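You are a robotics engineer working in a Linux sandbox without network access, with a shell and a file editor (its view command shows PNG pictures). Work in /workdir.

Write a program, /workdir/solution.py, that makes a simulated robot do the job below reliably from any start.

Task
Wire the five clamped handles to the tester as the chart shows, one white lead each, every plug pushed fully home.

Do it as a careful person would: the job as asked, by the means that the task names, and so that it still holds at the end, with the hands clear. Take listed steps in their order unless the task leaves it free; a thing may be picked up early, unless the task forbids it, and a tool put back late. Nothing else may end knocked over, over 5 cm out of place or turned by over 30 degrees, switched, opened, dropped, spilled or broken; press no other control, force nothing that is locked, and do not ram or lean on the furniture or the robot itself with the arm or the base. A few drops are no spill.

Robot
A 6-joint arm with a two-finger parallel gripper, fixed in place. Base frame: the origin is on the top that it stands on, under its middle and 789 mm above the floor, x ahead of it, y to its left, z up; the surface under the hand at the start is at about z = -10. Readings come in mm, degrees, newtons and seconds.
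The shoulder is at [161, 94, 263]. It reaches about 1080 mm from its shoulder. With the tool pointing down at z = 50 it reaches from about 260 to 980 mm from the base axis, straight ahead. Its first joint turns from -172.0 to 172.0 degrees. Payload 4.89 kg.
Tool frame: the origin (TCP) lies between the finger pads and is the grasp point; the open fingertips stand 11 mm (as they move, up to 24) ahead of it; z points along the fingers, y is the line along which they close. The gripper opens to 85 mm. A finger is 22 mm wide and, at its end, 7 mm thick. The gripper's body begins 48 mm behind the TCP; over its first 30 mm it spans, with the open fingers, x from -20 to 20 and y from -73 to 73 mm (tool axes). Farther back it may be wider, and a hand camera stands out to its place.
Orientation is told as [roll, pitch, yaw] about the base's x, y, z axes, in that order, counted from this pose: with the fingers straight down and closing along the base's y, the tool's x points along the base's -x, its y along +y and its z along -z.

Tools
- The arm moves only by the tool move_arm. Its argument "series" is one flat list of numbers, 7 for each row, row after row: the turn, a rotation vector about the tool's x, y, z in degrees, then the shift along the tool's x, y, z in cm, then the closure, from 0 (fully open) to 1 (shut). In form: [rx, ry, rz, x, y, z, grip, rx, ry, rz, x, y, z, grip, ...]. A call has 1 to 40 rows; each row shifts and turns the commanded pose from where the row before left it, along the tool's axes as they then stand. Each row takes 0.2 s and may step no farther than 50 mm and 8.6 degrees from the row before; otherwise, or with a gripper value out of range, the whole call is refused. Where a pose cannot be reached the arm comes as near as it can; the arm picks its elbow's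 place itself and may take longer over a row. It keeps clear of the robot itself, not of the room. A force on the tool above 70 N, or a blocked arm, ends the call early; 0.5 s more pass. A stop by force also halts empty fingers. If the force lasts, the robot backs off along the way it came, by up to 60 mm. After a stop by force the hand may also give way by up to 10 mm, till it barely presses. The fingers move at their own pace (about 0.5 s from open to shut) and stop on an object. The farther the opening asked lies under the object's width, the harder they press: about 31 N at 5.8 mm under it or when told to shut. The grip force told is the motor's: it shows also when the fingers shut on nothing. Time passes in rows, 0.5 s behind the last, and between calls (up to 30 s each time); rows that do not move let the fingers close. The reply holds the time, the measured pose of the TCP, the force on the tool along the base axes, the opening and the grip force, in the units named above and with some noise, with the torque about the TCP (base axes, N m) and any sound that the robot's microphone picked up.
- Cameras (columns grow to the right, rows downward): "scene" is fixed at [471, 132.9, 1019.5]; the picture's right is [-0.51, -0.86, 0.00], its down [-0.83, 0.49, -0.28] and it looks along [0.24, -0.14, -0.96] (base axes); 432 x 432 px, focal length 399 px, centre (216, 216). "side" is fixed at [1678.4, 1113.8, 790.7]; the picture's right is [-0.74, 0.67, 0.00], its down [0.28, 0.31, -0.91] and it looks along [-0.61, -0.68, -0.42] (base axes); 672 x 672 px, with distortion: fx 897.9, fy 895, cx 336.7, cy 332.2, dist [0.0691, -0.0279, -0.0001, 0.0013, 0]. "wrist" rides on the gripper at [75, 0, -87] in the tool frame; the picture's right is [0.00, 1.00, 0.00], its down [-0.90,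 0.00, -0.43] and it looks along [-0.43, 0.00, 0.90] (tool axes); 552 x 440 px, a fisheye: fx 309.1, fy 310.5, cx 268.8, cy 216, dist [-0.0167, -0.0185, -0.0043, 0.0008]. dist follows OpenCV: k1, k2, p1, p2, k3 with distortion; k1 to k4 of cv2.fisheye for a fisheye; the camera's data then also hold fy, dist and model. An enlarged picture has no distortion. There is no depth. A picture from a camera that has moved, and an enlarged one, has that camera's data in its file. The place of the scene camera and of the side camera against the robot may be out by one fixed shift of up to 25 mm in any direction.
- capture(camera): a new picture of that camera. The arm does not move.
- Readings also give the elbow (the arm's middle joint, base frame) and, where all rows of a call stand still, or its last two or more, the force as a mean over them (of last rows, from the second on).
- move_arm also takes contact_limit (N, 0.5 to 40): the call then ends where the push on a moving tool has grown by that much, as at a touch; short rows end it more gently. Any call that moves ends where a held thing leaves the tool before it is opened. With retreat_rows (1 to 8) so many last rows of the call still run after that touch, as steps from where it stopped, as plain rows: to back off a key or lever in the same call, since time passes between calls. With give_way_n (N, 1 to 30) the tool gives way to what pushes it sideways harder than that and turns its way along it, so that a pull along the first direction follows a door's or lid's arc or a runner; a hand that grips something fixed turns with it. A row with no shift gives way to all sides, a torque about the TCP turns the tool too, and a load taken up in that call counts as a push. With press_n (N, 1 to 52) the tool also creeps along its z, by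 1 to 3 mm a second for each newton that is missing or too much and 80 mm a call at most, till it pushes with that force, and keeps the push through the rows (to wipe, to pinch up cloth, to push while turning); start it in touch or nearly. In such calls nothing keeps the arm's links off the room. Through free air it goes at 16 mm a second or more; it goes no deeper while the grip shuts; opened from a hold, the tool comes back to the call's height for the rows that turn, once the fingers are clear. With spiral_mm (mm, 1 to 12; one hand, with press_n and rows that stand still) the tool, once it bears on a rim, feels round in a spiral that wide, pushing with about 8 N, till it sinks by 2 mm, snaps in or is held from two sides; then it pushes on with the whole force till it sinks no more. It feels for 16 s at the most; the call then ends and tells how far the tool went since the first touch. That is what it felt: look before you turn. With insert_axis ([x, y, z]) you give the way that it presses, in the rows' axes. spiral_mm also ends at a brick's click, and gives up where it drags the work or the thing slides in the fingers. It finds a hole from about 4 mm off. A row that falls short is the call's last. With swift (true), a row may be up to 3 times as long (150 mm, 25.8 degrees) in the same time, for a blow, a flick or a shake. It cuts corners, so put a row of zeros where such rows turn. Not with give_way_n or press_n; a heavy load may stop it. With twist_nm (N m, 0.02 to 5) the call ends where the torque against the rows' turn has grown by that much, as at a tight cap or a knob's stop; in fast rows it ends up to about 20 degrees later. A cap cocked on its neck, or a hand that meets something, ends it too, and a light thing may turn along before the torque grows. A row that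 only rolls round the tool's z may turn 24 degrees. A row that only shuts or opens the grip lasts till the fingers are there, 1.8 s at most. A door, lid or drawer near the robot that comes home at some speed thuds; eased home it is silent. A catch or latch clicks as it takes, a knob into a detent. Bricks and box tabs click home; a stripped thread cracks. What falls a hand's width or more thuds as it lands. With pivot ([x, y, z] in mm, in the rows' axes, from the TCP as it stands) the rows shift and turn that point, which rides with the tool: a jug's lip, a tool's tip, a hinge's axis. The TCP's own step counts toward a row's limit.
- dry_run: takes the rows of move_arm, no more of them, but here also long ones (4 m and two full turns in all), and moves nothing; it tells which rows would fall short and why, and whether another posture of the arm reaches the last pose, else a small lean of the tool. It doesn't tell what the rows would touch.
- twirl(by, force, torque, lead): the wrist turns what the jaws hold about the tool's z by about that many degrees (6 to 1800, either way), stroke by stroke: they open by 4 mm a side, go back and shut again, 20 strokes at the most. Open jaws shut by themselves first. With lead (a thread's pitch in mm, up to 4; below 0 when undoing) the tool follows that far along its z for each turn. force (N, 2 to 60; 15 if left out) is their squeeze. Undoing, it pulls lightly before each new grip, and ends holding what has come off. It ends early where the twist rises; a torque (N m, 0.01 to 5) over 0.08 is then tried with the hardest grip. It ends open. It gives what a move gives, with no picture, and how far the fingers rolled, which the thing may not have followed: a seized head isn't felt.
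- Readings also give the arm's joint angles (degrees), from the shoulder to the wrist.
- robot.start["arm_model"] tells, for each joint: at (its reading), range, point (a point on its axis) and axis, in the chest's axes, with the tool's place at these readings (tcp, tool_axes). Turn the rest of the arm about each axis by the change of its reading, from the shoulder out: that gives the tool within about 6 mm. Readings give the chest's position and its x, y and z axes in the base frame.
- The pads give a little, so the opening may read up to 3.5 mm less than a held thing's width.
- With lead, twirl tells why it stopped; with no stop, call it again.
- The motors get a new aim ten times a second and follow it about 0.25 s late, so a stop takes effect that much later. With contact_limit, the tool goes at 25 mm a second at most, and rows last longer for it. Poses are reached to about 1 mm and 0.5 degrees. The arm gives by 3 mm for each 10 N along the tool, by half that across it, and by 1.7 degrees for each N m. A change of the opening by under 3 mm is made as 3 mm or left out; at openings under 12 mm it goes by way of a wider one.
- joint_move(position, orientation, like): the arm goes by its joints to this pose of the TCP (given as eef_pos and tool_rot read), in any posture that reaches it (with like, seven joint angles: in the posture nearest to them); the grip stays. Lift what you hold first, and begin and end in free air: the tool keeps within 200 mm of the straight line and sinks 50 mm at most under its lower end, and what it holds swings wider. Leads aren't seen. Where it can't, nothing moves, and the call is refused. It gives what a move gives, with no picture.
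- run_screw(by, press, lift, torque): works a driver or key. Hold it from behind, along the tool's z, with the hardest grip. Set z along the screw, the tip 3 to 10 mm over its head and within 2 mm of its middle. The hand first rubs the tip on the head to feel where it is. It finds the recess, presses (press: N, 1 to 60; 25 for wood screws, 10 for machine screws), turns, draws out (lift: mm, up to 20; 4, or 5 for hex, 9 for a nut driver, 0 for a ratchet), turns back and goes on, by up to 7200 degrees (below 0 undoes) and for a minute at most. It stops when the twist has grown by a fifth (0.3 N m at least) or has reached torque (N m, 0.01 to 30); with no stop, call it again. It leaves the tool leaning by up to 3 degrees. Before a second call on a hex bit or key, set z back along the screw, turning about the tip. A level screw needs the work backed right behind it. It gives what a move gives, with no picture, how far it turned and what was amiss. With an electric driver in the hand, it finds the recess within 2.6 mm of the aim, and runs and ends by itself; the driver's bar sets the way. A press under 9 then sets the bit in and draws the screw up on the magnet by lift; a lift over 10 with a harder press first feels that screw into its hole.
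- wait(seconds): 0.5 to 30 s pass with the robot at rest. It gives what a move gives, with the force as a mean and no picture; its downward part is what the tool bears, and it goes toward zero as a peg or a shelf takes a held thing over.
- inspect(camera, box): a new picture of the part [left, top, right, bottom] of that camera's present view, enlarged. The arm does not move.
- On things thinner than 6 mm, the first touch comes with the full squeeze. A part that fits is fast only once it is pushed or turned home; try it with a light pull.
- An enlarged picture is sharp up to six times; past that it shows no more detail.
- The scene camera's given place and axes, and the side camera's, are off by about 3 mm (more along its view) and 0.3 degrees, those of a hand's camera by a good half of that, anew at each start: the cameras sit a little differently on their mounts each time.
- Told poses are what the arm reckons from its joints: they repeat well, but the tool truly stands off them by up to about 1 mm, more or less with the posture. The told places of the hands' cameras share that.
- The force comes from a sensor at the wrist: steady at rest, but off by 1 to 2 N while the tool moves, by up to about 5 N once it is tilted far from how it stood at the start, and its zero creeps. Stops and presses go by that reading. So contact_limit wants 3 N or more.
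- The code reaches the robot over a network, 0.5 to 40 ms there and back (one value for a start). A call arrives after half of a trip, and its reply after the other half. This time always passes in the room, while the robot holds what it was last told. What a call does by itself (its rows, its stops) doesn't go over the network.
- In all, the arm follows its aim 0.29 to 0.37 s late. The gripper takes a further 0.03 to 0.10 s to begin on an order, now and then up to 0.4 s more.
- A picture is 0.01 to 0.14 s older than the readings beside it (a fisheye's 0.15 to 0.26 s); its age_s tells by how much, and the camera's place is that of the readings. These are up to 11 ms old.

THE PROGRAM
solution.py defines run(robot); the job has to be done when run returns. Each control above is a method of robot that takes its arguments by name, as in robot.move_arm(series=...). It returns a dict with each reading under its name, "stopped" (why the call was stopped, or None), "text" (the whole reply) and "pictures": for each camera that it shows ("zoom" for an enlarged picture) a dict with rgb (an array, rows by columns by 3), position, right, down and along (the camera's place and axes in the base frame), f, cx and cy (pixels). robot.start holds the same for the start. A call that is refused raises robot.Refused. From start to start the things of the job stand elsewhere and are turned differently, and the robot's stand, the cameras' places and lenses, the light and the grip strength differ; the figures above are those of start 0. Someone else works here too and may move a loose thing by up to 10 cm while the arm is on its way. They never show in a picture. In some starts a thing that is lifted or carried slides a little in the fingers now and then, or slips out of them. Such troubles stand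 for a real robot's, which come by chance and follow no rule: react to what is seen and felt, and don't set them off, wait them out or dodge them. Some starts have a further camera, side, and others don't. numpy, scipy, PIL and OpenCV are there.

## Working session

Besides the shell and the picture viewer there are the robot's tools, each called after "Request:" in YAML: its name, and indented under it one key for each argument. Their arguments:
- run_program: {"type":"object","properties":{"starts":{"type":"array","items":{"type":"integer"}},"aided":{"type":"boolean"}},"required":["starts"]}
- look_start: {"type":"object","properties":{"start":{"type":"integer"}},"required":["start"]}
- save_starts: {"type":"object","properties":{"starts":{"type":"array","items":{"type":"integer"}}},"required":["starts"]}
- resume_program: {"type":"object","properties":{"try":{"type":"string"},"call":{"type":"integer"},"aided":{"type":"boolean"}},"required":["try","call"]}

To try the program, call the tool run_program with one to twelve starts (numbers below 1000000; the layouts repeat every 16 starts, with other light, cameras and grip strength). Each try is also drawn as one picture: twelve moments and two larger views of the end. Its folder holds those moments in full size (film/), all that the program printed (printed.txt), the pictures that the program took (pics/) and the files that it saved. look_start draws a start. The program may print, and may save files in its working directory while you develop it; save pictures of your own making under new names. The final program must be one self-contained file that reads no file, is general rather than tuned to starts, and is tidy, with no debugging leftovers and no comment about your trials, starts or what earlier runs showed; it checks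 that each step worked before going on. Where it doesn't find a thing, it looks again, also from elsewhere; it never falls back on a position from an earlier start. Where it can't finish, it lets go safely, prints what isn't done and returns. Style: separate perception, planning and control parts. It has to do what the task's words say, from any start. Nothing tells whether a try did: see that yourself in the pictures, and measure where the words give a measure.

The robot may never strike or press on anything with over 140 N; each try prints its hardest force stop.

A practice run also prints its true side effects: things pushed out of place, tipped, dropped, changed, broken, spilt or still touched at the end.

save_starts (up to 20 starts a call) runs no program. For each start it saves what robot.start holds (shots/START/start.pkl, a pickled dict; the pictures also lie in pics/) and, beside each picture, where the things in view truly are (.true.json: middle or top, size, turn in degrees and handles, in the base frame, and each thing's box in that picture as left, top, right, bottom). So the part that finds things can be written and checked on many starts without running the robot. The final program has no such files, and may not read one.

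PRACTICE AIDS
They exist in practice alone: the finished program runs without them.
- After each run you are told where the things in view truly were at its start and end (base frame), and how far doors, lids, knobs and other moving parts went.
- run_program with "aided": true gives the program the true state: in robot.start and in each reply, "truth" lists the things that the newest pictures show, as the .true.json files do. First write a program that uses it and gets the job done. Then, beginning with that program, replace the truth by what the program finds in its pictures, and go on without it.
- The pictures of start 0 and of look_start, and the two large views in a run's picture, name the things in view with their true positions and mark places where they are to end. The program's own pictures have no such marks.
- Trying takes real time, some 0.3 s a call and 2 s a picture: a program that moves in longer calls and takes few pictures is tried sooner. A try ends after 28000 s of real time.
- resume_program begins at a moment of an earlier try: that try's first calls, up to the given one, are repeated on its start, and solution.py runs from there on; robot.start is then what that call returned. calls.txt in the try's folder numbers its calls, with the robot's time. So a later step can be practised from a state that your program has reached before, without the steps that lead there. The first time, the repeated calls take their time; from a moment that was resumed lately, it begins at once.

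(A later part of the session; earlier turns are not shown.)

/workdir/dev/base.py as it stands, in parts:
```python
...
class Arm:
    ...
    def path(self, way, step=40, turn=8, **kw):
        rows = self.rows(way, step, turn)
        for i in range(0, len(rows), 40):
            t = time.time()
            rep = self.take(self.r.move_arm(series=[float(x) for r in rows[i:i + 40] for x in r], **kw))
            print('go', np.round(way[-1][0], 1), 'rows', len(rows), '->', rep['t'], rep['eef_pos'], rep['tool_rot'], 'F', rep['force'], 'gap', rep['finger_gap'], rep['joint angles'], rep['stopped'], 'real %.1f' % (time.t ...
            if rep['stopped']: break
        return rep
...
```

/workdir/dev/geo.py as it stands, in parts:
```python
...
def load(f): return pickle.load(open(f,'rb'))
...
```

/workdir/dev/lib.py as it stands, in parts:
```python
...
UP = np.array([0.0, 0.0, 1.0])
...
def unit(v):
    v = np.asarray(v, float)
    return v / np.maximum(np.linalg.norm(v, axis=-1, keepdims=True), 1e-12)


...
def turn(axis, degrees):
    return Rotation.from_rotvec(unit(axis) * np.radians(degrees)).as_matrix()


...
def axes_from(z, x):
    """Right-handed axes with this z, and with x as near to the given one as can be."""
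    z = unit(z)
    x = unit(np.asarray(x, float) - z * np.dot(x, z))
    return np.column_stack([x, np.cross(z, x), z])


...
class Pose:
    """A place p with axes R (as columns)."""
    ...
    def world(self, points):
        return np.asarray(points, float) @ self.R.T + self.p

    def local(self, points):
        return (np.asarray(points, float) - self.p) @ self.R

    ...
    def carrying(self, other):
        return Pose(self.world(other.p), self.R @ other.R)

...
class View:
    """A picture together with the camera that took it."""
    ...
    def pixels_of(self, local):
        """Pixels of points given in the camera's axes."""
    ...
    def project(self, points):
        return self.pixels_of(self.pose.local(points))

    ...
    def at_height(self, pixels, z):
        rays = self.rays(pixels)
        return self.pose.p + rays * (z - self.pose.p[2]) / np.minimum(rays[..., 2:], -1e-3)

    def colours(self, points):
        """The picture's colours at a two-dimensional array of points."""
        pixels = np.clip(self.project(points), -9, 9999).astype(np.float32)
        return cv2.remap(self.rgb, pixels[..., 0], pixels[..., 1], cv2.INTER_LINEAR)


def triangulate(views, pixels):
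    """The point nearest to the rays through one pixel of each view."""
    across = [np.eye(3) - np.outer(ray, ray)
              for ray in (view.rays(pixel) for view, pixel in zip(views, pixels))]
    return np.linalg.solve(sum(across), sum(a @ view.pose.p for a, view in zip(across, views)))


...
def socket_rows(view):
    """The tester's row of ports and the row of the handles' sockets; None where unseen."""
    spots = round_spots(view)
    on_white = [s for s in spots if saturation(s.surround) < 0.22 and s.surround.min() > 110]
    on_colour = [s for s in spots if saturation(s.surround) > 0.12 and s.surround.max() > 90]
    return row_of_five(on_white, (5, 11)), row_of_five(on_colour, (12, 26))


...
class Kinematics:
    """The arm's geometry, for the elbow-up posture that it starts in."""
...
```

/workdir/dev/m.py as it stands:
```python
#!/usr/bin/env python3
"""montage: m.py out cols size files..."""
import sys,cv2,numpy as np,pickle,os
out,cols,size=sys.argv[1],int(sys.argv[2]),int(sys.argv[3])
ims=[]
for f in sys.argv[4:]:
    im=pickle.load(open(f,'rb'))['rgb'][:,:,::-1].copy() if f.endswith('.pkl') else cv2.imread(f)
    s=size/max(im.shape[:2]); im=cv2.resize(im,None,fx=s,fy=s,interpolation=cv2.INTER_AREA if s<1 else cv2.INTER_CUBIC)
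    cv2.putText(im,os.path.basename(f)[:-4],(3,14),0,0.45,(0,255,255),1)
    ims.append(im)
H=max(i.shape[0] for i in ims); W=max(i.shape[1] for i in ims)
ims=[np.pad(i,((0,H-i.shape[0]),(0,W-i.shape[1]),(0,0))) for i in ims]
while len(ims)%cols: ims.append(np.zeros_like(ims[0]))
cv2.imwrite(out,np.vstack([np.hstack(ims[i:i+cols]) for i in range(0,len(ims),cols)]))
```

Request:
run_program:
  starts: [0,1,2,3]
  aided: true

```text
start 0: the program ran to its end; ended at 40 s after 29 calls; force stops 0; side effects: none; picture: runs/004_start0/film.png
truly, at the start (base frame, mm): white lead middle [1054.0, 20.0, -7.0]; white plug middle [1013.0, 133.0, -3.0], turned -155.0 degrees; white plug middle [1017.0, 99.0, -3.0], turned -171.0 degrees; white lead middle [1014.0, -43.0, -7.0]; white plug middle [1001.0, 72.0, -3.0], turned -170.0 degrees; white plug middle [922.0, 7.0, -3.0], turned -111.0 degrees; white lead middle [919.0, 2.0, -5.0]; white plug middle [908.0, 120.0, -3.0], turned -150.0 degrees; white plug middle [836.0, 71.0, -3.0], turned -169.0 degrees; white lead middle [442.0, -88.0, -7.0]; white plug middle [467.0, 5.0, -3.0], turned -149.0 degrees; white plug middle [409.0, 10.0, -3.0], turned -174.0 degrees; white lead middle [339.0, 11.0, -6.0]; white plug middle [452.0, 50.0, -3.0], turned 120.0 degrees; white plug middle [393.0, 83.0, -3.0], turned 136.0 degrees; finished handle number eleven minus button middle [236.0, -380.0, 24.0], slid to -0.0 (shut 0.0, open 1.0)
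truly, at the end (base frame, mm): white lead middle [1054.0, 20.0, -7.0]; white plug middle [1013.0, 133.0, -3.0], turned -155.0 degrees; white plug middle [1017.0, 99.0, -3.0], turned -171.0 degrees; white lead middle [1014.0, -43.0, -7.0]; white plug middle [1001.0, 72.0, -3.0], turned -170.0 degrees; white plug middle [922.0, 7.0, -3.0], turned -111.0 degrees; white lead middle [919.0, 2.0, -5.0]; white plug middle [908.0, 120.0, -3.0], turned -150.0 degrees; white plug middle [836.0, 71.0, -3.0], turned -169.0 degrees; white lead middle [442.0, -88.0, -7.0]; white plug middle [467.0, 5.0, -3.0], turned -149.0 degrees; white plug middle [409.0, 10.0, -3.0], turned -174.0 degrees; white lead middle [339.0, 11.0, -6.0]; white plug middle [452.0, 50.0, -3.0], turned 120.0 degrees; white plug middle [393.0, 83.0, -3.0], turned 136.0 degrees
truly, parts that move: finished handle number eleven minus button slides from 0 (shut) to 1 (open) mm: -0 at the start, -0 to -0 on the way, -0 at the end; finished handle number eleven power button slides from 0 (shut) to 1 (open) mm: -0 at the start, -0 to -0 on the way, -0 at the end
, 102.4] F [0.6, 0.1, 0.3] M [0.05, 0.03, -0.06] g 85.3 ['mean force: [-0.35, 0.23, -0.02]']
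err [-14.57 -71.28  38.64] [-1.82  6.04 -7.8 ] [ -13.09  -37.45  126.52   94.67  112.3  -115.66] [-13.1, -37.4, 0.0, 126.5, 94.6, 112.3, -115.7]
  #14 t22.9 r20 n9  [348.5, -9.8, 263.5] [10.4, 66.1, 110.0] F [0.3, -0.1, 0.6] M [0.14, -0.09, -0.1] g 85.3 ["out of reach, approached as far as the arm can: row 6 (row 6: the arm would meet the robot's body; short by 6.0 mm and 2.0 degrees)"]
err [-32.65 -84.16  63.31] [ 4.61 -3.73 -6.33] [ 15.47  -6.5  146.21 124.41 155.6  -77.86] [15.5, -6.5, 0.0, 146.3, 124.7, 155.6, -78.1]
  #16 t24.8 r22 n6  [486.0, 61.8, 262.8] [49.6, 59.7, 147.5] F [-0.3, -0.3, 0.1] M [0.07, -0.14, -0.02] g 85.3 ['mean force: [0.22, 0.3, 0.04]']
err [-41.17 -67.54  54.63] [ 5.97 -1.18 -6.4 ] [ 19.77  16.29 116.61  94.43 155.31 -72.82] [19.7, 16.3, 0.0, 116.6, 94.5, 155.3, -72.9]
  #18 t28.6 r25 n16  [622.6, 39.3, 241.4] [3.9, 4.4, 11.0] F [-0.4, 0.2, 0.0] M [-0.06, -0.05, 0.0] g 26.5 
  #19 t30.1 r26 n4  [608.6, 47.8, 82.4] [3.9, 4.4, 11.1] F [0.2, 0.1, 0.0] M [-0.03, 0.02, 0.02] g 26.5 
  #20 t32.3 r27 n12 {'contact_limit': 4} [607.0, 48.8, 64.4] [3.8, 4.4, 11.1] F [0.0, -0.1, 1.0] M [-0.01, 0.0, 0.02] g 26.5 ["stopped in row 8: the force on the tool changed by as much as was asked; the commanded pose now lies on the row's line, as far along as the tool got"]
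  #21 t33.5 r28 n3  [607.0, 48.8, 64.4] [3.9, 4.3, 11.1] F [0.1, -0.2, 0.9] M [0.02, 0.0, 0.01] g 26.5 ['mean force: [0.14, -0.06, 0.78]']
  #22 t34.4 r28 n1  [607.1, 48.8, 84.6] [3.9, 4.3, 11.1] F [-0.1, 0.3, -0.8] M [-0.05, 0.0, -0.02] g 26.5 
  #23 t35.2 r29 n1  [607.2, 48.9, 84.5] [3.9, 4.3, 11.1] F [0.0, 0.3, -0.6] M [-0.05, 0.01, -0.02] g 26.5 ['mean force: [-0.02, 0.29, -0.69]']
  #24 t36.1 r30 n1  [607.2, 48.9, 84.5] [3.9, 4.3, 11.1] F [0.1, 0.3, -0.8] M [-0.04, 0.02, -0.01] g 26.5 ['mean force: [-0.03, 0.31, -0.68]']
  #25 t36.9 r30 n1  [607.2, 48.9, 84.5] [3.9, 4.3, 11.1] F [0.0, 0.2, -0.8] M [-0.03, 0.0, -0.02] g 26.5 ['mean force: [-0.02, 0.31, -0.69]']
  #26 t37.8 r31 n1  [607.2, 48.9, 84.5] [3.9, 4.3, 11.1] F [-0.1, 0.2, -0.9] M [-0.02, -0.01, -0.02] g 26.5 
  #27 t38.6 r31 n1  [608.1, 48.2, 84.2] [3.9, 4.3, 11.1] F [-0.2, 0.4, -0.6] M [-0.06, -0.02, -0.02] g 26.5 
  #28 t39.4 r32 n1  [608.1, 48.2, 84.3] [3.9, 4.3, 11.1] F [-0.1, 0.6, -0.3] M [-0.09, 0.0, -0.01] g 26.5 
  #29 t40.3 r32 n1  [608.5, 49.2, 84.5] [3.9, 4.4, 11.1] F [-0.1, 0.3, -0.3] M [-0.05, -0.02, -0.02] g 26.5

start 1: the program ran to its end; ended at 48 s after 31 calls; force stops 0; side effects: none; picture: runs/004_start1/film.png
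truly, at the start (base frame, mm): white lead middle [682.0, -787.0, -3.0]; white plug middle [772.0, -756.0, 0.0], turned 140.0 degrees; white plug middle [762.0, -701.0, 0.0], turned 142.0 degrees; white lead middle [633.0, -685.0, -2.0]; white plug middle [741.0, -640.0, 0.0], turned 99.0 degrees; white plug middle [693.0, -612.0, 0.0], turned 124.0 degrees; white lead middle [568.0, -685.0, -1.0]; white plug middle [622.0, -632.0, 0.0], turned 117.0 degrees; white plug middle [657.0, -609.0, 1.0], turned 110.0 degrees; white lead middle [235.0, -373.0, -3.0]; white plug middle [323.0, -316.0, 0.0], turned 109.0 degrees; white plug middle [287.0, -303.0, 0.0], turned 147.0 degrees; white lead middle [107.0, -369.0, -4.0]; white plug middle [182.0, -323.0, 0.0], turned 147.0 degrees; white plug middle [174.0, -266.0, 0.0], turned 119.0 degrees
truly, at the end (base frame, mm): white lead middle [682.0, -787.0, -3.0]; white plug middle [772.0, -756.0, 0.0], turned 140.0 degrees; white plug middle [762.0, -701.0, 0.0], turned 142.0 degrees; white lead middle [633.0, -685.0, -2.0]; white plug middle [741.0, -640.0, 0.0], turned 99.0 degrees; white plug middle [693.0, -612.0, 0.0], turned 124.0 degrees; white lead middle [568.0, -685.0, -1.0]; white plug middle [622.0, -632.0, 0.0], turned 117.0 degrees; white plug middle [657.0, -609.0, 1.0], turned 110.0 degrees; white lead middle [235.0, -373.0, -3.0]; white plug middle [323.0, -316.0, 0.0], turned 109.0 degrees; white plug middle [287.0, -303.0, 0.0], turned 147.0 degrees; white lead middle [107.0, -369.0, -4.0]; white plug middle [182.0, -323.0, 0.0], turned 147.0 degrees; white plug middle [174.0, -266.0, 0.0], turned 119.0 degrees
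5, 98.4, -123.1]
  #14 t26.9 r21 n12  [209.1, -233.5, 395.7] [5.6, 24.7, 51.0] F [-0.2, -0.5, 0.4] M [0.08, -0.07, -0.05] g 85.1 ['mean force: [-0.44, -0.33, 0.3]']
err [-61.11 -32.31  40.64] [-2.64  8.28 -7.36] [ -64.25  -34.01  125.57   97.19  114.69 -115.26] [-64.3, -34.1, 0.0, 125.6, 97.2, 114.7, -115.3]
  #16 t28.6 r23 n9  [224.6, -251.7, 292.7] [9.3, 59.3, 56.9] F [-0.7, -1.0, 1.0] M [0.16, -0.22, -0.08] g 85.1 ["out of reach, approached as far as the arm can: row 5 (row 5: the arm would meet the robot's body; short by 10.0 mm and 3.0 degrees)"]
err [-91.62 -24.94  92.51] [  3.6  -10.53  -6.9 ] [-42.39 -13.44 144.47 128.46 149.71 -92.51] [-42.4, -13.5, 0.0, 144.5, 128.4, 149.7, -92.5]
  #18 t30.6 r25 n6  [365.5, -318.4, 295.9] [41.7, 54.1, 88.2] F [-0.6, -1.3, 0.3] M [0.1, -0.15, -0.14] g 85.1 ['mean force: [-0.1, -1.44, 0.36]']
err [-85.13 -12.4   87.73] [ 6.63 -8.27 -7.64] [-36.06  11.03 115.84 101.32 150.97 -87.04] [-36.1, 11.0, 0.0, 115.8, 101.3, 151.0, -87.0]
  #20 t34.6 r28 n16  [432.7, -437.9, 267.6] [10.9, 5.1, -41.2] F [-0.9, 1.2, -0.2] M [-0.17, -0.1, -0.03] g 25.5 
  #21 t36.1 r29 n4  [441.9, -406.0, 110.8] [10.9, 5.1, -41.1] F [-0.3, 0.5, 0.0] M [-0.07, -0.02, 0.0] g 25.5 
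  #22 t39.2 r31 n12 {'contact_limit': 4} [444.7, -399.4, 76.6] [10.9, 5.1, -41.1] F [-0.3, 0.6, -0.1] M [-0.09, -0.02, -0.01] g 25.5 
  #23 t40.5 r32 n3  [444.7, -399.5, 76.7] [10.9, 5.0, -41.1] F [-0.6, 0.4, 0.0] M [-0.05, -0.06, -0.01] g 25.5 ['mean force: [-0.44, 0.76, -0.09]']
  #24 t41.5 r32 n1  [443.5, -403.5, 96.4] [10.8, 5.0, -41.1] F [-0.4, 0.7, -0.5] M [-0.08, -0.04, -0.02] g 25.5 
  #25 t42.4 r33 n1  [443.5, -403.5, 96.3] [10.9, 5.0, -41.1] F [-0.6, 0.6, -0.3] M [-0.08, -0.06, -0.02] g 25.5 ['mean force: [-0.43, 0.67, -0.4]']
  #26 t43.3 r34 n1  [443.5, -403.5, 96.3] [10.9, 5.0, -41.1] F [-0.3, 0.6, -0.4] M [-0.07, -0.02, -0.01] g 25.5 ['mean force: [-0.4, 0.7, -0.41]']
  #27 t44.2 r34 n1  [443.5, -403.5, 96.4] [10.9, 5.0, -41.1] F [-0.3, 0.7, -0.3] M [-0.09, -0.02, -0.01] g 25.5 ['mean force: [-0.42, 0.67, -0.39]']
  #28 t45.1 r35 n1  [443.5, -403.5, 96.4] [10.9, 5.0, -41.1] F [-0.5, 0.5, -0.2] M [-0.06, -0.06, -0.02] g 25.5 
  #29 t46.0 r35 n1  [443.5, -403.5, 96.3] [10.9, 5.0, -41.1] F [-0.4, 0.8, -0.3] M [-0.11, -0.03, -0.02] g 25.5 
  #30 t47.0 r36 n1  [443.5, -403.5, 96.3] [10.9, 5.0, -41.1] F [-0.3, 0.8, -0.3] M [-0.1, -0.02, -0.02] g 25.5 
  #31 t47.9 r37 n1  [444.2, -404.1, 96.5] [10.9, 5.0, -41.1] F [-0.3, 0.7, -0.3] M [-0.09, -0.02, -0.02] g 25.5

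start 2: the program ran to its end; ended at 42 s after 29 calls; force stops 0; side effects: none; picture: runs/004_start2/film.png
truly, at the start (base frame, mm): white lead middle [1006.0, -97.0, 3.0]; white plug middle [1019.0, -13.0, 6.0], turned -150.0 degrees; white plug middle [1042.0, 10.0, 3.0], turned 157.0 degrees; white lead middle [978.0, -71.0, -1.0]; white plug middle [970.0, 57.0, 3.0], turned 159.0 degrees; white plug middle [979.0, -16.0, 3.0], turned 136.0 degrees; white lead middle [890.0, -40.0, 0.0]; white plug middle [892.0, 71.0, 3.0], turned -179.0 degrees; white plug middle [859.0, 43.0, 3.0], turned 145.0 degrees; white lead middle [443.0, -66.0, 16.0]; white plug middle [487.0, 19.0, 3.0], turned -171.0 degrees; white plug middle [369.0, -17.0, 3.0], turned -153.0 degrees; white lead middle [410.0, 42.0, -1.0]; white plug middle [408.0, 133.0, 3.0], turned -163.0 degrees; white plug middle [348.0, 150.0, 3.0], turned -146.0 degrees
truly, at the end (base frame, mm): white lead middle [1006.0, -97.0, 3.0]; white plug middle [1019.0, -13.0, 6.0], turned -150.0 degrees; white plug middle [1042.0, 10.0, 3.0], turned 157.0 degrees; white lead middle [978.0, -71.0, -1.0]; white plug middle [970.0, 57.0, 3.0], turned 159.0 degrees; white plug middle [979.0, -16.0, 3.0], turned 136.0 degrees; white lead middle [890.0, -40.0, 0.0]; white plug middle [892.0, 71.0, 3.0], turned -179.0 degrees; white plug middle [859.0, 43.0, 3.0], turned 145.0 degrees; white lead middle [443.0, -66.0, 16.0]; white plug middle [487.0, 19.0, 3.0], turned -171.0 degrees; white plug middle [369.0, -17.0, 3.0], turned -153.0 degrees; white lead middle [410.0, 42.0, -1.0]; white plug middle [408.0, 133.0, 3.0], turned -163.0 degrees; white plug middle [348.0, 150.0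, 3.0], turned -146.0 degrees
truly, parts that move: finished handle number eleven power button slides from 0 (shut) to 1 (open) mm: -0 at the start, -0 to -0 on the way, -0 at the end
122.67] [-21.2, 23.9, 0.0, 59.5, 81.0, 102.2, -122.6]
  #12 t21.6 r18 n12  [330.5, -35.2, 430.4] [9.3, 26.9, 105.1] F [-1.8, -0.8, 0.1] M [0.1, -0.28, 0.12] g 85.2 ['mean force: [-2.42, -0.52, 0.11]']
err [ -31.86 -128.04   75.34] [ -2.4   11.37 -16.1 ] [ -11.66  -33.25  120.53   90.97  118.13 -115.46] [-11.6, -33.2, 0.0, 120.5, 90.9, 118.2, -115.3]
  #14 t23.3 r20 n9  [346.0, -39.8, 338.7] [15.6, 56.9, 114.1] F [-3.5, -1.2, 0.1] M [0.06, -0.33, 0.45] g 85.2 ["out of reach, approached as far as the arm can: row 5 (row 5: the arm would meet the robot's body; short by 23.0 mm and 8.0 degrees)"]
err [ -67.19 -146.31  138.51] [  9.02 -11.43 -13.72] [  6.42 -22.33 140.99 117.43 148.26 -98.5 ] [6.5, -22.3, 0.0, 141.0, 117.3, 148.3, -98.4]
  #16 t25.2 r22 n6  [486.7, 31.0, 333.3] [44.2, 50.4, 142.3] F [-4.0, -1.3, 0.3] M [0.08, -0.36, 0.52] g 85.2 ['mean force: [-3.49, -1.07, 0.31]']
err [ -78.14 -112.2   125.13] [ 12.62  -6.77 -14.13] [ 14.25   5.91 114.82  96.2  149.85 -92.15] [14.3, 5.9, 0.0, 114.8, 96.1, 149.9, -92.1]
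  #18 t29.0 r25 n16  [619.6, 10.0, 296.4] [12.9, 8.5, 11.0] F [0.6, 0.0, -0.1] M [0.0, 0.09, 0.01] g 26.0 
  #19 t30.5 r26 n4  [589.9, 39.9, 141.7] [12.9, 8.5, 11.1] F [0.3, -0.2, 0.0] M [0.03, 0.04, 0.01] g 26.0 
  #20 t33.5 r28 n12 {'contact_limit': 4} [583.9, 46.0, 108.2] [12.9, 8.5, 11.1] F [0.5, -0.5, 0.0] M [0.06, 0.07, 0.01] g 26.0 
  #21 t34.8 r28 n3  [583.9, 45.9, 108.3] [12.9, 8.5, 11.1] F [0.7, -0.4, -0.2] M [0.06, 0.11, 0.01] g 26.0 ['mean force: [0.67, -0.36, 0.04]']
  #22 t35.6 r29 n1  [587.4, 42.6, 127.4] [12.9, 8.5, 11.1] F [0.1, -0.6, -0.6] M [0.11, 0.03, -0.02] g 26.4 
  #23 t36.5 r30 n1  [587.4, 42.6, 127.2] [12.9, 8.5, 11.1] F [-0.1, -0.6, -0.6] M [0.1, 0.01, -0.03] g 26.0 ['mean force: [-0.01, -0.76, -0.64]']
  #24 t37.3 r30 n1  [587.4, 42.6, 127.2] [12.9, 8.5, 11.1] F [0.1, -0.8, -0.8] M [0.14, 0.04, -0.03] g 26.0 ['mean force: [0.0, -0.73, -0.64]']
  #25 t38.2 r31 n1  [587.4, 42.6, 127.2] [12.9, 8.5, 11.1] F [0.0, -0.8, -0.5] M [0.13, 0.02, -0.03] g 26.0 ['mean force: [0.02, -0.76, -0.59]']
  #26 t39.0 r31 n1  [587.4, 42.6, 127.2] [12.9, 8.5, 11.1] F [0.0, -0.8, -0.6] M [0.14, 0.02, -0.03] g 26.0 
  #27 t39.9 r32 n1  [587.4, 42.6, 127.2] [12.9, 8.5, 11.1] F [-0.1, -0.7, -0.7] M [0.13, 0.01, -0.03] g 26.0 
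  #28 t40.8 r32 n1  [588.3, 42.6, 127.0] [12.9, 8.5, 11.1] F [-0.5, -0.5, -0.9] M [0.1, -0.03, -0.03] g 26.0 
  #29 t41.6 r33 n1  [588.3, 42.6, 127.0] [12.9, 8.5, 11.1] F [-0.5, -0.7, -1.1] M [0.13, -0.03, -0.04] g 26.0

start 3: the program ran to its end; ended at 40 s after 29 calls; force stops 0; side effects: none; picture: runs/004_start3/film.png
truly, at the start (base frame, mm): white lead middle [694.0, -779.0, -1.0]; white plug middle [781.0, -726.0, 2.0], turned 101.0 degrees; white plug middle [759.0, -697.0, 2.0], turned 145.0 degrees; white lead middle [646.0, -723.0, -1.0]; white plug middle [698.0, -639.0, 2.0], turned 154.0 degrees; white plug middle [692.0, -620.0, 2.0], turned 148.0 degrees; white lead middle [650.0, -567.0, 2.0]; white plug middle [739.0, -514.0, 5.0], turned 81.0 degrees; white plug middle [691.0, -513.0, 2.0], turned 66.0 degrees; white lead middle [265.0, -415.0, 2.0]; white plug middle [337.0, -324.0, 2.0], turned 178.0 degrees; white plug middle [268.0, -315.0, 2.0], turned 171.0 degrees; white lead middle [271.0, -274.0, -1.0]; white plug middle [308.0, -185.0, 2.0], turned -179.0 degrees; white plug middle [298.0, -163.0, 2.0], turned 164.0 degrees
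truly, at the end (base frame, mm): white lead middle [694.0, -779.0, -1.0]; white plug middle [781.0, -726.0, 2.0], turned 101.0 degrees; white plug middle [759.0, -697.0, 2.0], turned 145.0 degrees; white lead middle [646.0, -723.0, -1.0]; white plug middle [698.0, -639.0, 2.0], turned 154.0 degrees; white plug middle [692.0, -620.0, 2.0], turned 148.0 degrees; white lead middle [650.0, -567.0, 2.0]; white plug middle [739.0, -514.0, 5.0], turned 81.0 degrees; white plug middle [691.0, -513.0, 2.0], turned 66.0 degrees; white lead middle [265.0, -415.0, 2.0]; white plug middle [337.0, -324.0, 2.0], turned 178.0 degrees; white plug middle [268.0, -315.0, 2.0], turned 171.0 degrees; white lead middle [271.0, -274.0, -1.0]; white plug middle [308.0, -185.0, 2.0], turned -179.0 degrees; white plug middle [298.0, -163.0, 2.0], turned 164.0 degrees
03] g 85.2 ['mean force: [-1.36, 0.56, 0.12]']
err [-40.19 -23.9   28.94] [-1.74  5.37 -4.83] [ -62.18  -37.31  127.94   97.15  111.33 -116.03] [-62.1, -37.2, 0.0, 127.9, 97.0, 111.3, -115.9]
  #14 t22.9 r19 n9  [249.7, -226.7, 253.4] [8.5, 66.5, 59.9] F [-1.5, 1.2, 0.9] M [0.01, -0.13, 0.26] g 85.2 ["out of reach, approached as far as the arm can: row 6 (row 6: the arm would meet the robot's body; short by 4.0 mm and 1.0 degrees)"]
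err [-60.46 -21.58  53.21] [ 2.57 -3.58 -4.64] [-32.98  -3.41 146.46 128.55 155.96 -77.86] [-33.0, -3.4, 0.0, 146.4, 128.3, 155.9, -77.7]
  #16 t24.8 r21 n6  [394.5, -284.4, 255.2] [48.3, 60.2, 97.8] F [-2.5, 1.3, 1.3] M [0.04, -0.2, 0.36] g 85.2 ['mean force: [-2.15, 1.1, 1.29]']
err [-56.81 -12.8   47.03] [ 3.86 -2.28 -4.84] [-29.07  17.72 116.23  96.75 155.48 -73.31] [-29.0, 17.8, 0.0, 116.2, 96.6, 155.5, -73.2]
  #18 t28.8 r24 n16  [468.2, -401.6, 236.0] [3.9, 3.4, -38.0] F [-0.3, 0.2, -0.1] M [-0.03, -0.02, 0.0] g 25.6 
  #19 t30.4 r26 n4  [467.4, -387.0, 77.0] [3.9, 3.5, -37.9] F [-0.7, -0.2, 0.7] M [0.01, -0.1, -0.01] g 25.6 
  #20 t31.7 r26 n12 {'contact_limit': 4} [467.0, -386.6, 71.7] [3.8, 3.5, -37.9] F [-0.3, -0.2, 1.6] M [0.05, -0.02, 0.0] g 25.6 ["stopped in row 4: the force on the tool changed by as much as was asked; the commanded pose now lies on the row's line, as far along as the tool got"]
  #21 t33.0 r27 n3  [467.1, -386.7, 71.7] [3.9, 3.5, -37.9] F [-0.2, -0.4, 1.2] M [0.04, -0.01, 0.01] g 25.6 ['mean force: [-0.28, -0.41, 1.37]']
  #22 t33.9 r28 n1  [467.2, -386.8, 91.5] [3.8, 3.5, -37.9] F [-1.0, 0.2, -0.4] M [-0.01, -0.13, -0.02] g 25.6 
  #23 t34.7 r28 n1  [467.2, -386.7, 91.8] [3.9, 3.5, -37.9] F [-0.9, 0.1, -0.5] M [0.0, -0.12, -0.02] g 25.6 ['mean force: [-0.9, 0.05, -0.53]']
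  #24 t35.6 r29 n1  [467.2, -386.7, 91.8] [3.9, 3.5, -37.9] F [-0.9, 0.1, -0.6] M [0.0, -0.11, -0.01] g 25.6 ['mean force: [-0.91, 0.07, -0.53]']
  #25 t36.4 r29 n1  [467.2, -386.7, 91.8] [3.9, 3.5, -37.9] F [-0.8, 0.0, -0.4] M [0.01, -0.1, -0.02] g 25.6 ['mean force: [-0.89, 0.05, -0.53]']
  #26 t37.3 r30 n1  [467.2, -386.7, 91.8] [3.9, 3.5, -37.9] F [-0.8, 0.0, -0.5] M [0.01, -0.11, -0.01] g 25.6 
  #27 t38.2 r30 n1  [468.0, -386.4, 91.6] [3.9, 3.5, -37.9] F [-0.7, -0.1, -0.9] M [0.01, -0.09, -0.01] g 25.6 
  #28 t39.0 r31 n1  [467.9, -386.5, 91.7] [3.9, 3.5, -37.9] F [-0.6, 0.0, -0.9] M [0.01, -0.07, -0.01] g 25.6 
  #29 t39.9 r31 n1  [467.9, -386.5, 91.7] [3.9, 3.5, -37.9] F [-0.6, 0.0, -0.8] M [0.01, -0.07, -0.01] g 25.6
```

```bash
cd /workdir; ls runs; cat runs/*4_start0/printed.txt | cut -c1-220
```

```text
002_start0
003_start0
004_start0
004_start1
004_start2
004_start3
  #1 t1.3 r1 n3  [464.5, -240.4, 400.3] [0.0, 0.0, 0.1] F [-0.3, -0.1, -1.1] M [0.03, -0.03, 0.01] g 85.3 
  #2 t4.0 r3 n10  [674.3, -49.3, 378.3] [-0.1, 12.7, 4.0] F [-0.2, 0.3, -0.1] M [-0.07, -0.02, 0.0] g 85.3 ['mean force: [0.29, 0.46, -0.09]']
err [-0.19  0.01 -0.51] [ 0.13  0.18 -0.14] [-15.43  22.98  69.83  80.85  94.29 -18.99] [-15.5, 23.0, 0.0, 69.8, 80.9, 94.2, -19.0]
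  #4 t7.5 r6 n14  [658.9, 120.6, 305.2] [0.2, 45.4, 94.0] F [0.4, -0.2, 0.2] M [0.08, -0.03, -0.08] g 85.3 ['mean force: [0.41, -0.01, 0.33]']
err [ 0.26 -0.35 -0.29] [-0.1   0.12 -0.1 ] [ 14.69  25.56  87.32 101.96 134.35 -74.77] [14.7, 25.6, 0.0, 87.3, 101.9, 134.4, -74.7]
  #6 t10.4 r9 n15  [880.2, 60.0, 304.0] [-4.6, 12.9, 17.9] F [-0.5, 0.4, 0.2] M [-0.06, -0.08, 0.03] g 85.3 ['out of reach, approached as far as the arm can: row 11 (row 11: joint 3 at its end (1 is at the shoulder); sho
err [-47.09  12.07  -0.04] [  7.05   4.89 -14.04] [ -2.59  67.7    2.47  59.64  98.8  -20.19] [-2.6, 67.6, 0.0, 2.8, 59.8, 98.8, -20.1]
  #8 t15.1 r12 n22  [724.1, -53.8, 378.5] [17.6, 3.6, 165.8] F [0.6, 0.3, 0.1] M [-0.01, 0.04, -0.03] g 85.3 ['out of reach, approached as far as the arm can: row 20 (row 20: joint 6 at its end (1 is at the shoulder); sh
err [ -7.25 -22.85  20.17] [-6.29  0.51 -7.65] [  -9.79   22.98   74.26   99.44  107.82 -175.38] [-9.8, 23.0, 0.0, 74.2, 99.3, 107.8, -175.3]
  #10 t17.9 r15 n11  [681.5, -146.2, 427.7] [4.4, 4.4, 101.0] F [0.0, 0.3, 0.0] M [-0.05, 0.0, 0.0] g 85.3 ['mean force: [0.0, 0.28, -0.19]']
err [  6.41 -23.47  33.2 ] [-4.19  5.8  -6.92] [ -23.     19.56   69.44   87.8    96.1  -123.77] [-23.0, 19.6, 0.0, 69.5, 87.9, 96.1, -123.8]
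  #12 t21.0 r18 n12  [317.8, -16.7, 393.7] [4.7, 22.5, 102.4] F [0.6, 0.1, 0.3] M [0.05, 0.03, -0.06] g 85.3 ['mean force: [-0.35, 0.23, -0.02]']
err [-14.57 -71.28  38.64] [-1.82  6.04 -7.8 ] [ -13.09  -37.45  126.52   94.67  112.3  -115.66] [-13.1, -37.4, 0.0, 126.5, 94.6, 112.3, -115.7]
  #14 t22.9 r20 n9  [348.5, -9.8, 263.5] [10.4, 66.1, 110.0] F [0.3, -0.1, 0.6] M [0.14, -0.09, -0.1] g 85.3 ["out of reach, approached as far as the arm can: row 6 (row 6: the arm would meet the robot's body; short by 6
err [-32.65 -84.16  63.31] [ 4.61 -3.73 -6.33] [ 15.47  -6.5  146.21 124.41 155.6  -77.86] [15.5, -6.5, 0.0, 146.3, 124.7, 155.6, -78.1]
  #16 t24.8 r22 n6  [486.0, 61.8, 262.8] [49.6, 59.7, 147.5] F [-0.3, -0.3, 0.1] M [0.07, -0.14, -0.02] g 85.3 ['mean force: [0.22, 0.3, 0.04]']
err [-41.17 -67.54  54.63] [ 5.97 -1.18 -6.4 ] [ 19.77  16.29 116.61  94.43 155.31 -72.82] [19.7, 16.3, 0.0, 116.6, 94.5, 155.3, -72.9]
  #18 t28.6 r25 n16  [622.6, 39.3, 241.4] [3.9, 4.4, 11.0] F [-0.4, 0.2, 0.0] M [-0.06, -0.05, 0.0] g 26.5 
  #19 t30.1 r26 n4  [608.6, 47.8, 82.4] [3.9, 4.4, 11.1] F [0.2, 0.1, 0.0] M [-0.03, 0.02, 0.02] g 26.5 
  #20 t32.3 r27 n12 {'contact_limit': 4} [607.0, 48.8, 64.4] [3.8, 4.4, 11.1] F [0.0, -0.1, 1.0] M [-0.01, 0.0, 0.02] g 26.5 ["stopped in row 8: the force on the tool changed by as much as was asked; the commanded pose n
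  #21 t33.5 r28 n3  [607.0, 48.8, 64.4] [3.9, 4.3, 11.1] F [0.1, -0.2, 0.9] M [0.02, 0.0, 0.01] g 26.5 ['mean force: [0.14, -0.06, 0.78]']
  #22 t34.4 r28 n1  [607.1, 48.8, 84.6] [3.9, 4.3, 11.1] F [-0.1, 0.3, -0.8] M [-0.05, 0.0, -0.02] g 26.5 
  #23 t35.2 r29 n1  [607.2, 48.9, 84.5] [3.9, 4.3, 11.1] F [0.0, 0.3, -0.6] M [-0.05, 0.01, -0.02] g 26.5 ['mean force: [-0.02, 0.29, -0.69]']
  #24 t36.1 r30 n1  [607.2, 48.9, 84.5] [3.9, 4.3, 11.1] F [0.1, 0.3, -0.8] M [-0.04, 0.02, -0.01] g 26.5 ['mean force: [-0.03, 0.31, -0.68]']
  #25 t36.9 r30 n1  [607.2, 48.9, 84.5] [3.9, 4.3, 11.1] F [0.0, 0.2, -0.8] M [-0.03, 0.0, -0.02] g 26.5 ['mean force: [-0.02, 0.31, -0.69]']
  #26 t37.8 r31 n1  [607.2, 48.9, 84.5] [3.9, 4.3, 11.1] F [-0.1, 0.2, -0.9] M [-0.02, -0.01, -0.02] g 26.5 
  #27 t38.6 r31 n1  [608.1, 48.2, 84.2] [3.9, 4.3, 11.1] F [-0.2, 0.4, -0.6] M [-0.06, -0.02, -0.02] g 26.5 
  #28 t39.4 r32 n1  [608.1, 48.2, 84.3] [3.9, 4.3, 11.1] F [-0.1, 0.6, -0.3] M [-0.09, 0.0, -0.01] g 26.5 
  #29 t40.3 r32 n1  [608.5, 49.2, 84.5] [3.9, 4.4, 11.1] F [-0.1, 0.3, -0.3] M [-0.05, -0.02, -0.02] g 26.5 
```

```bash
cd /workdir
dev/m.py v/a.png 8 240 runs/004_start{0,1,2,3}/s*wrist*.pkl
```

```text
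(no output)
```

View /workdir/v/a.png

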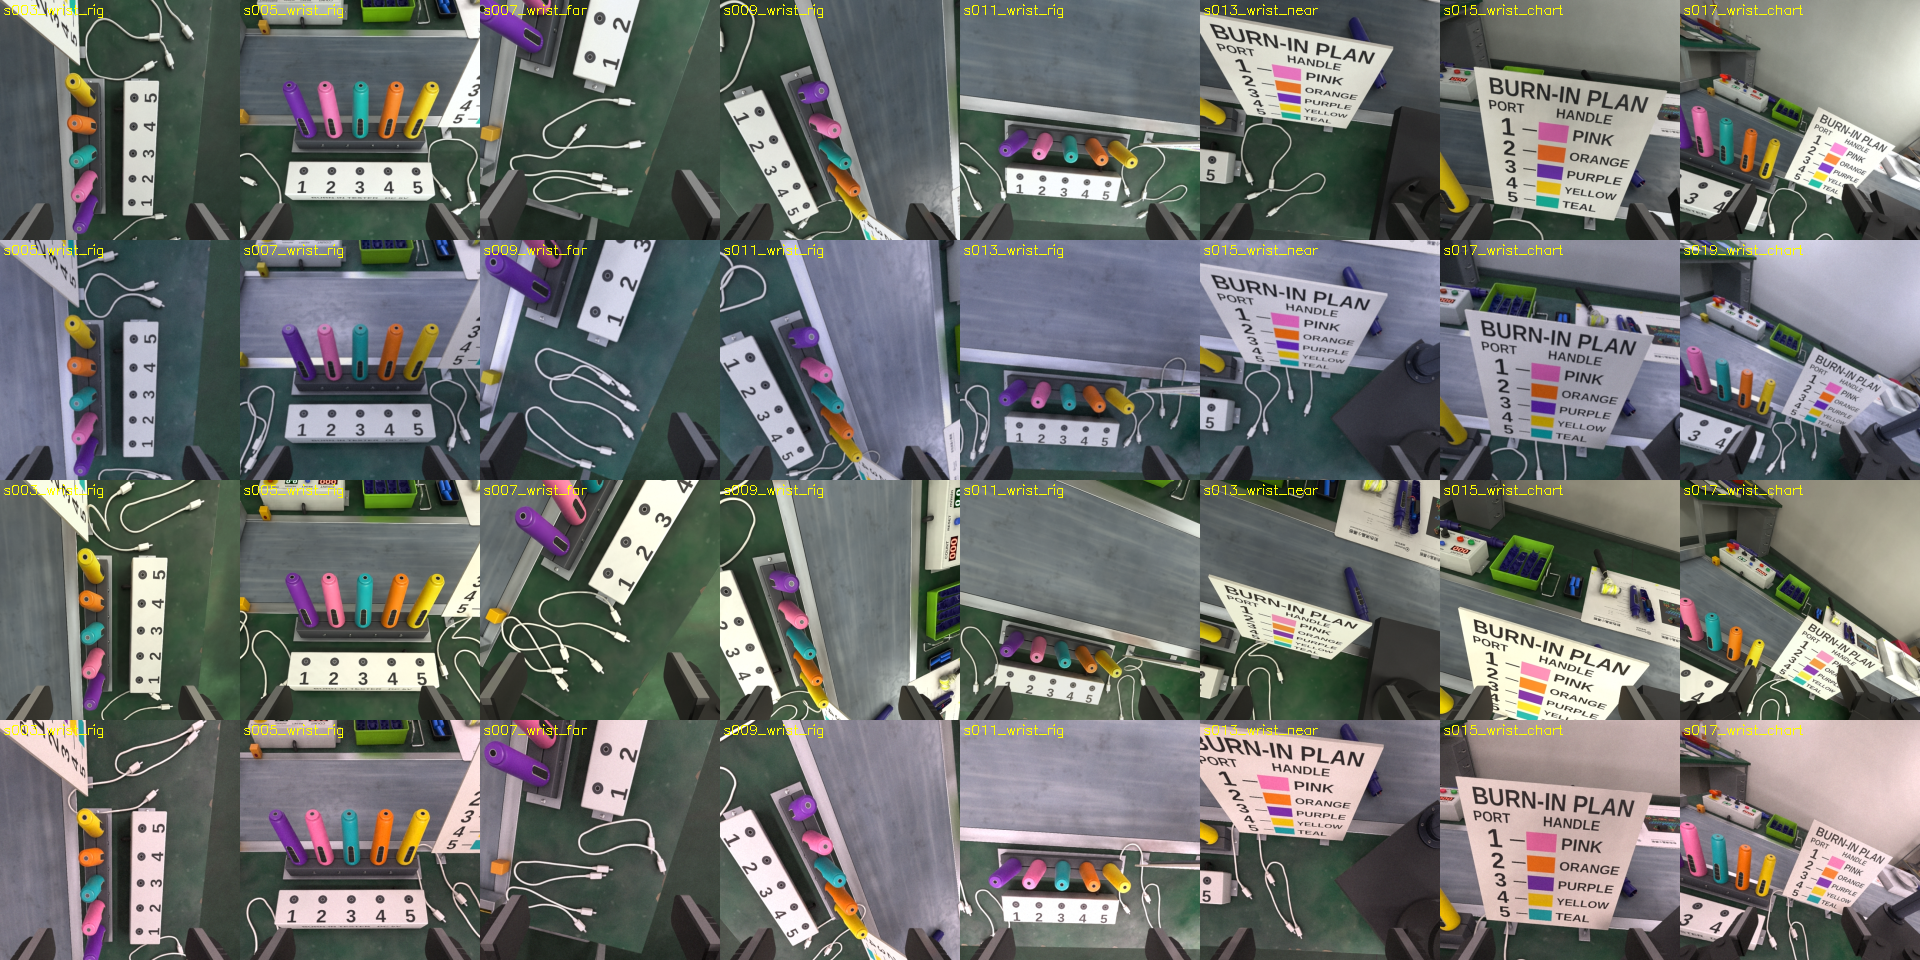

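```bash
cd /workdir; cat > /tmp/a.py <<'EOF'
import sys,pickle,time,glob; sys.path.insert(0,'/workdir/dev')
from lib import *
np.set_printoptions(precision=2,suppress=True,linewidth=200)
for st in range(4):
    vs=[View(pickle.load(open(f,'rb'))) for f in sorted(glob.glob(f'runs/004_start{st}/s*rig.pkl'))]
    obs=[]
    for v in vs:
        rows=socket_rows(v); print([r is not None for r in rows],end='')
        for k,r in enumerate(rows):
            if r:
                for j,s in enumerate(sorted(r,key=lambda s:-s.place[0])): obs.append((v,k*5+j,s.pixel))
    X=np.array([triangulate([o[0] for o in obs if o[1]==j],[o[2] for o in obs if o[1]==j]) for j in range(10)])
    def res(x):
        c=Pose(x[:3],Rotation.from_rotvec(x[3:6],degrees=True).as_matrix()); P=x[6:].reshape(-1,3)
        return np.concatenate([(v.pixels_of(v.told.carrying(c).local(P[j]))-px)/0.5 for v,j,px in obs]+[x[:3]/2,x[3:6]/0.2])
    x0=np.r_[np.zeros(6),X.ravel()]; r=least_squares(res,x0); P=r.x[6:].reshape(-1,3)
    print('\n',st,'rms',res(x0)[:-6].std()*.5,res(r.x)[:-6].std()*.5,r.x[:6])
    B=Pose(P[2],axes_from(UP,P[0]-P[4])); print(P[2],B.local(P).ravel())
ims=[]
for i in range(16):
    v=View(pickle.load(open(f'shots/{i}/start.pkl','rb'))['pictures']['scene'] if i!=1 else pickle.load(open(glob.glob('runs/004_start1/s*scene*.pkl')[0],'rb')))
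    a,b=socket_rows(v); P=v.at_height([s.pixel for s in a],40); u=unit(P[0]-P[4]); u*=np.sign(u@P[2]); B=Pose(P[2]-UP*43,axes_from(UP,u))
    U,V=np.meshgrid(np.arange(520,-680,-2.5),np.arange(-260,260,2.5))
    im=v.colours(B.world(np.stack([U,V,0*U],-1)))[:,:,::-1].copy()
    for y in(-150,150): cv2.line(im,(0,int((y+260)/2.5)),(480,int((y+260)/2.5)),(0,0,255),1) if 0 else [cv2.circle(im,(int((520-x)/2.5),int((y+260)/2.5)),1,(0,0,255),-1) for x in range(-600,600,100)]
    print(i,B.local([0,0,0]),np.degrees(np.arctan2(u[1],u[0])).round(1))
    ims.append((255*(im/255.)**0.7).astype(np.uint8))
cv2.imwrite('v/a.png',np.vstack([np.hstack(ims[i:i+4]) for i in range(0,16,4)]))
EOF
python3 /tmp/a.py
```

```text
[True, True][True, True][True, True][True, True]
 0 rms 1.030489151949165 0.13050053246727902 [-1.08  0.96  2.82  0.07 -0.03 -0.07]
[665.13 -17.67  40.39] [ 119.7    -0.02   -0.08   59.86   -0.01   -0.11    0.      0.      0.    -59.85   -0.01    0.03 -119.77   -0.02   -0.    119.89 -102.1   130.71   60.03 -102.08  130.78    0.14 -102.07  130.87
  -59.72 -102.1   130.85 -119.63 -102.11  130.9 ]
[True, True][True, True][True, True][True, True]
 1 rms 1.3118921124230671 0.07825502627935842 [ 0.24 -1.19 -0.53  0.13 -0.03  0.2 ]
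[ 423.58 -502.93   43.87] [ 119.78   -0.04    0.02   59.89   -0.02    0.01    0.      0.      0.    -59.85   -0.05    0.08 -119.73   -0.04    0.1   119.84 -102.03  131.09   59.9  -101.99  131.01   -0.06 -102.03  131.03
  -59.99 -102.    130.97 -119.93 -101.97  130.95]
[True, True][True, True][False, True][True, True]
 2 rms 1.9687784930709207 0.22586571118759854 [-0.81 -2.39 -1.48  0.03  0.4  -0.43]
[674.02   2.97  45.95] [ 119.04   -0.03    0.02   59.56   -0.03    0.      0.      0.      0.    -59.6    -0.02   -0.04 -119.27   -0.03   -0.12  119.48 -101.72  129.61   59.86 -101.78  129.76    0.25 -101.8   129.92
  -59.37 -101.87  130.06 -119.01 -101.91  130.22]
[True, False][True, True][True, True][True, True]
 3 rms 1.361209080889564 0.09074461728369099 [-1.95 -1.67 -0.18  0.12 -0.01 -0.  ]
[ 467.61 -471.52   45.85] [ 119.97   -0.01   -0.21   59.96   -0.     -0.1     0.      0.      0.    -59.96   -0.01    0.1  -119.94   -0.01    0.08  120.06 -101.99  131.32   60.06 -101.93  131.44    0.11 -101.93  131.51
  -59.85 -101.93  131.53 -119.79 -101.92  131.57]
0 [-665.29   44.62    3.  ] 3.9
1 [-661.11   14.61    3.  ] -47.3
2 [-686.68  -36.04    3.  ] -3.2
3 [-647.76   38.12    3.  ] -42.0
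4 [-676.27   73.27    3.  ] 1.6
5 [-675.76   26.15    3.  ] -3.9
6 [-652.41   18.64    3.  ] -46.4
7 [-667.2  -15.9    3. ] 2.1
8 [-651.84   35.41    3.  ] -49.4
9 [-682.95  -39.71    3.  ] 1.6
10 [-662.39   34.5     3.  ] -4.0
11 [-640.14   37.56    3.  ] -39.4
12 [-646.21   36.58    3.  ] -42.7
13 [-647.99   63.57    3.  ] -6.8
14 [-640.86   43.9     3.  ] -47.2
15 [-653.07   37.22    3.  ] -6.9
```

View /workdir/v/a.png

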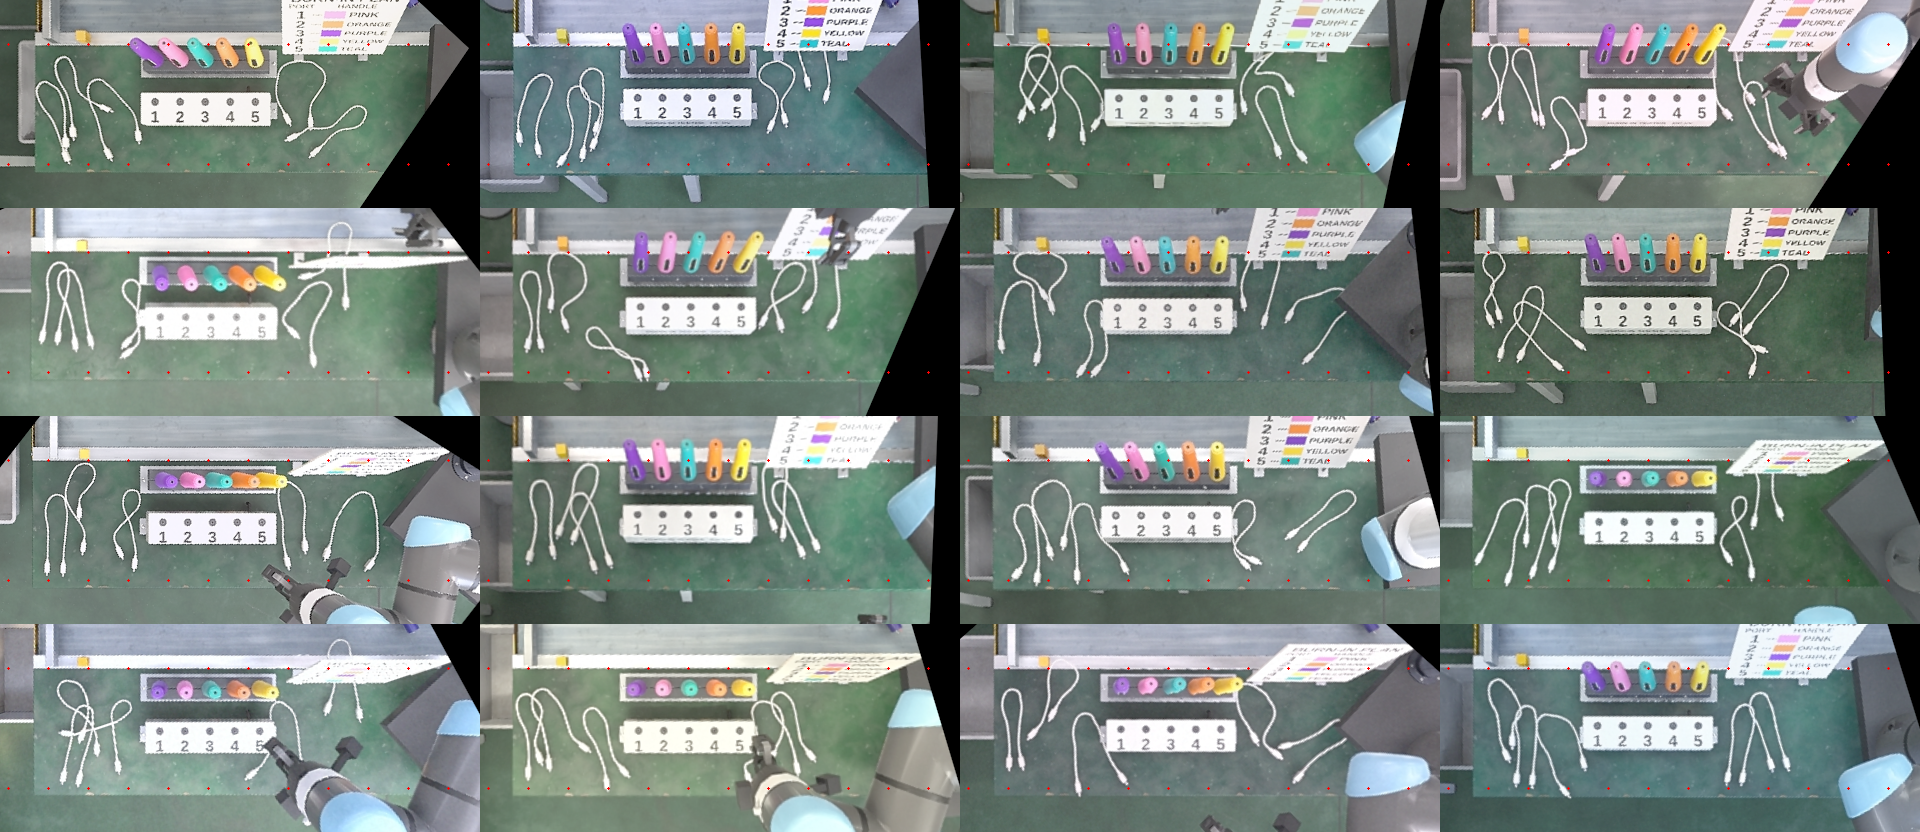

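```bash
cd /workdir
cat > /tmp/a.py <<'EOF'
import sys,pickle,time,glob; sys.path.insert(0,'/workdir/dev')
from lib import *
np.set_printoptions(precision=1,suppress=True,linewidth=200)
def box(im,v,F,lo,hi,s,col=(0,0,255)):
    c=np.array(list(itertools.product(*zip(lo,hi)))); P=(v.project(F.world(c))+.5)*s
    for i in range(8):
        for b in(1,2,4):
            if i&b: cv2.line(im,tuple(P[i].astype(int)),tuple(P[i^b].astype(int)),col,1,cv2.LINE_AA)
I=Pose(np.zeros(3),np.eye(3)); ims=[]
for st,p,ang,c,fs in [(0,[665.13,-17.67,40.39],3.7,[-1.08,0.96,2.82,0.07,-0.03,-0.07],[5,11,13]),(1,[423.58,-502.93,43.87],-47.4,[0.24,-1.19,-0.53,0.13,-0.03,0.2],[9,15,19])]:
    B=Pose(np.array(p)-UP*50,turn(UP,ang)); C=Pose(np.array(c[:3]),Rotation.from_rotvec(c[3:],degrees=True).as_matrix())
    for n in fs:
        v=View(pickle.load(open(glob.glob(f'runs/004_start{st}/s{n:03d}*')[0],'rb')),C); s=1.1
        im=cv2.resize(v.rgb[:,:,::-1],None,fx=s,fy=s); im=(255*(im/255.)**0.6).astype(np.uint8)
        box(im,v,B,[-155,-22,0],[155,52,50],s); box(im,v,B,[-155,-126,0],[155,-78,46],s)
        box(im,v,B.carrying(Pose(np.array([-300,-115,25.]),turn([1,0,0],12))),[-122,-4,0],[122,0,252],s)
        box(im,v,B,[-600,-180,0],[437,-150,15],s);box(im,v,B,[-600,-150,0],[437,170,0],s);box(im,v,B,[302,-175,15],[328,-150,42],s)
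        box(im,v,I,[0,-205,55],[154,130,90],s,(0,255,255))
        ims.append(im)
cv2.imwrite('v/a.png',np.vstack([np.hstack(ims[i:i+3]) for i in range(0,6,3)]))
EOF
python3 /tmp/a.py
```

```text
(no output)
```

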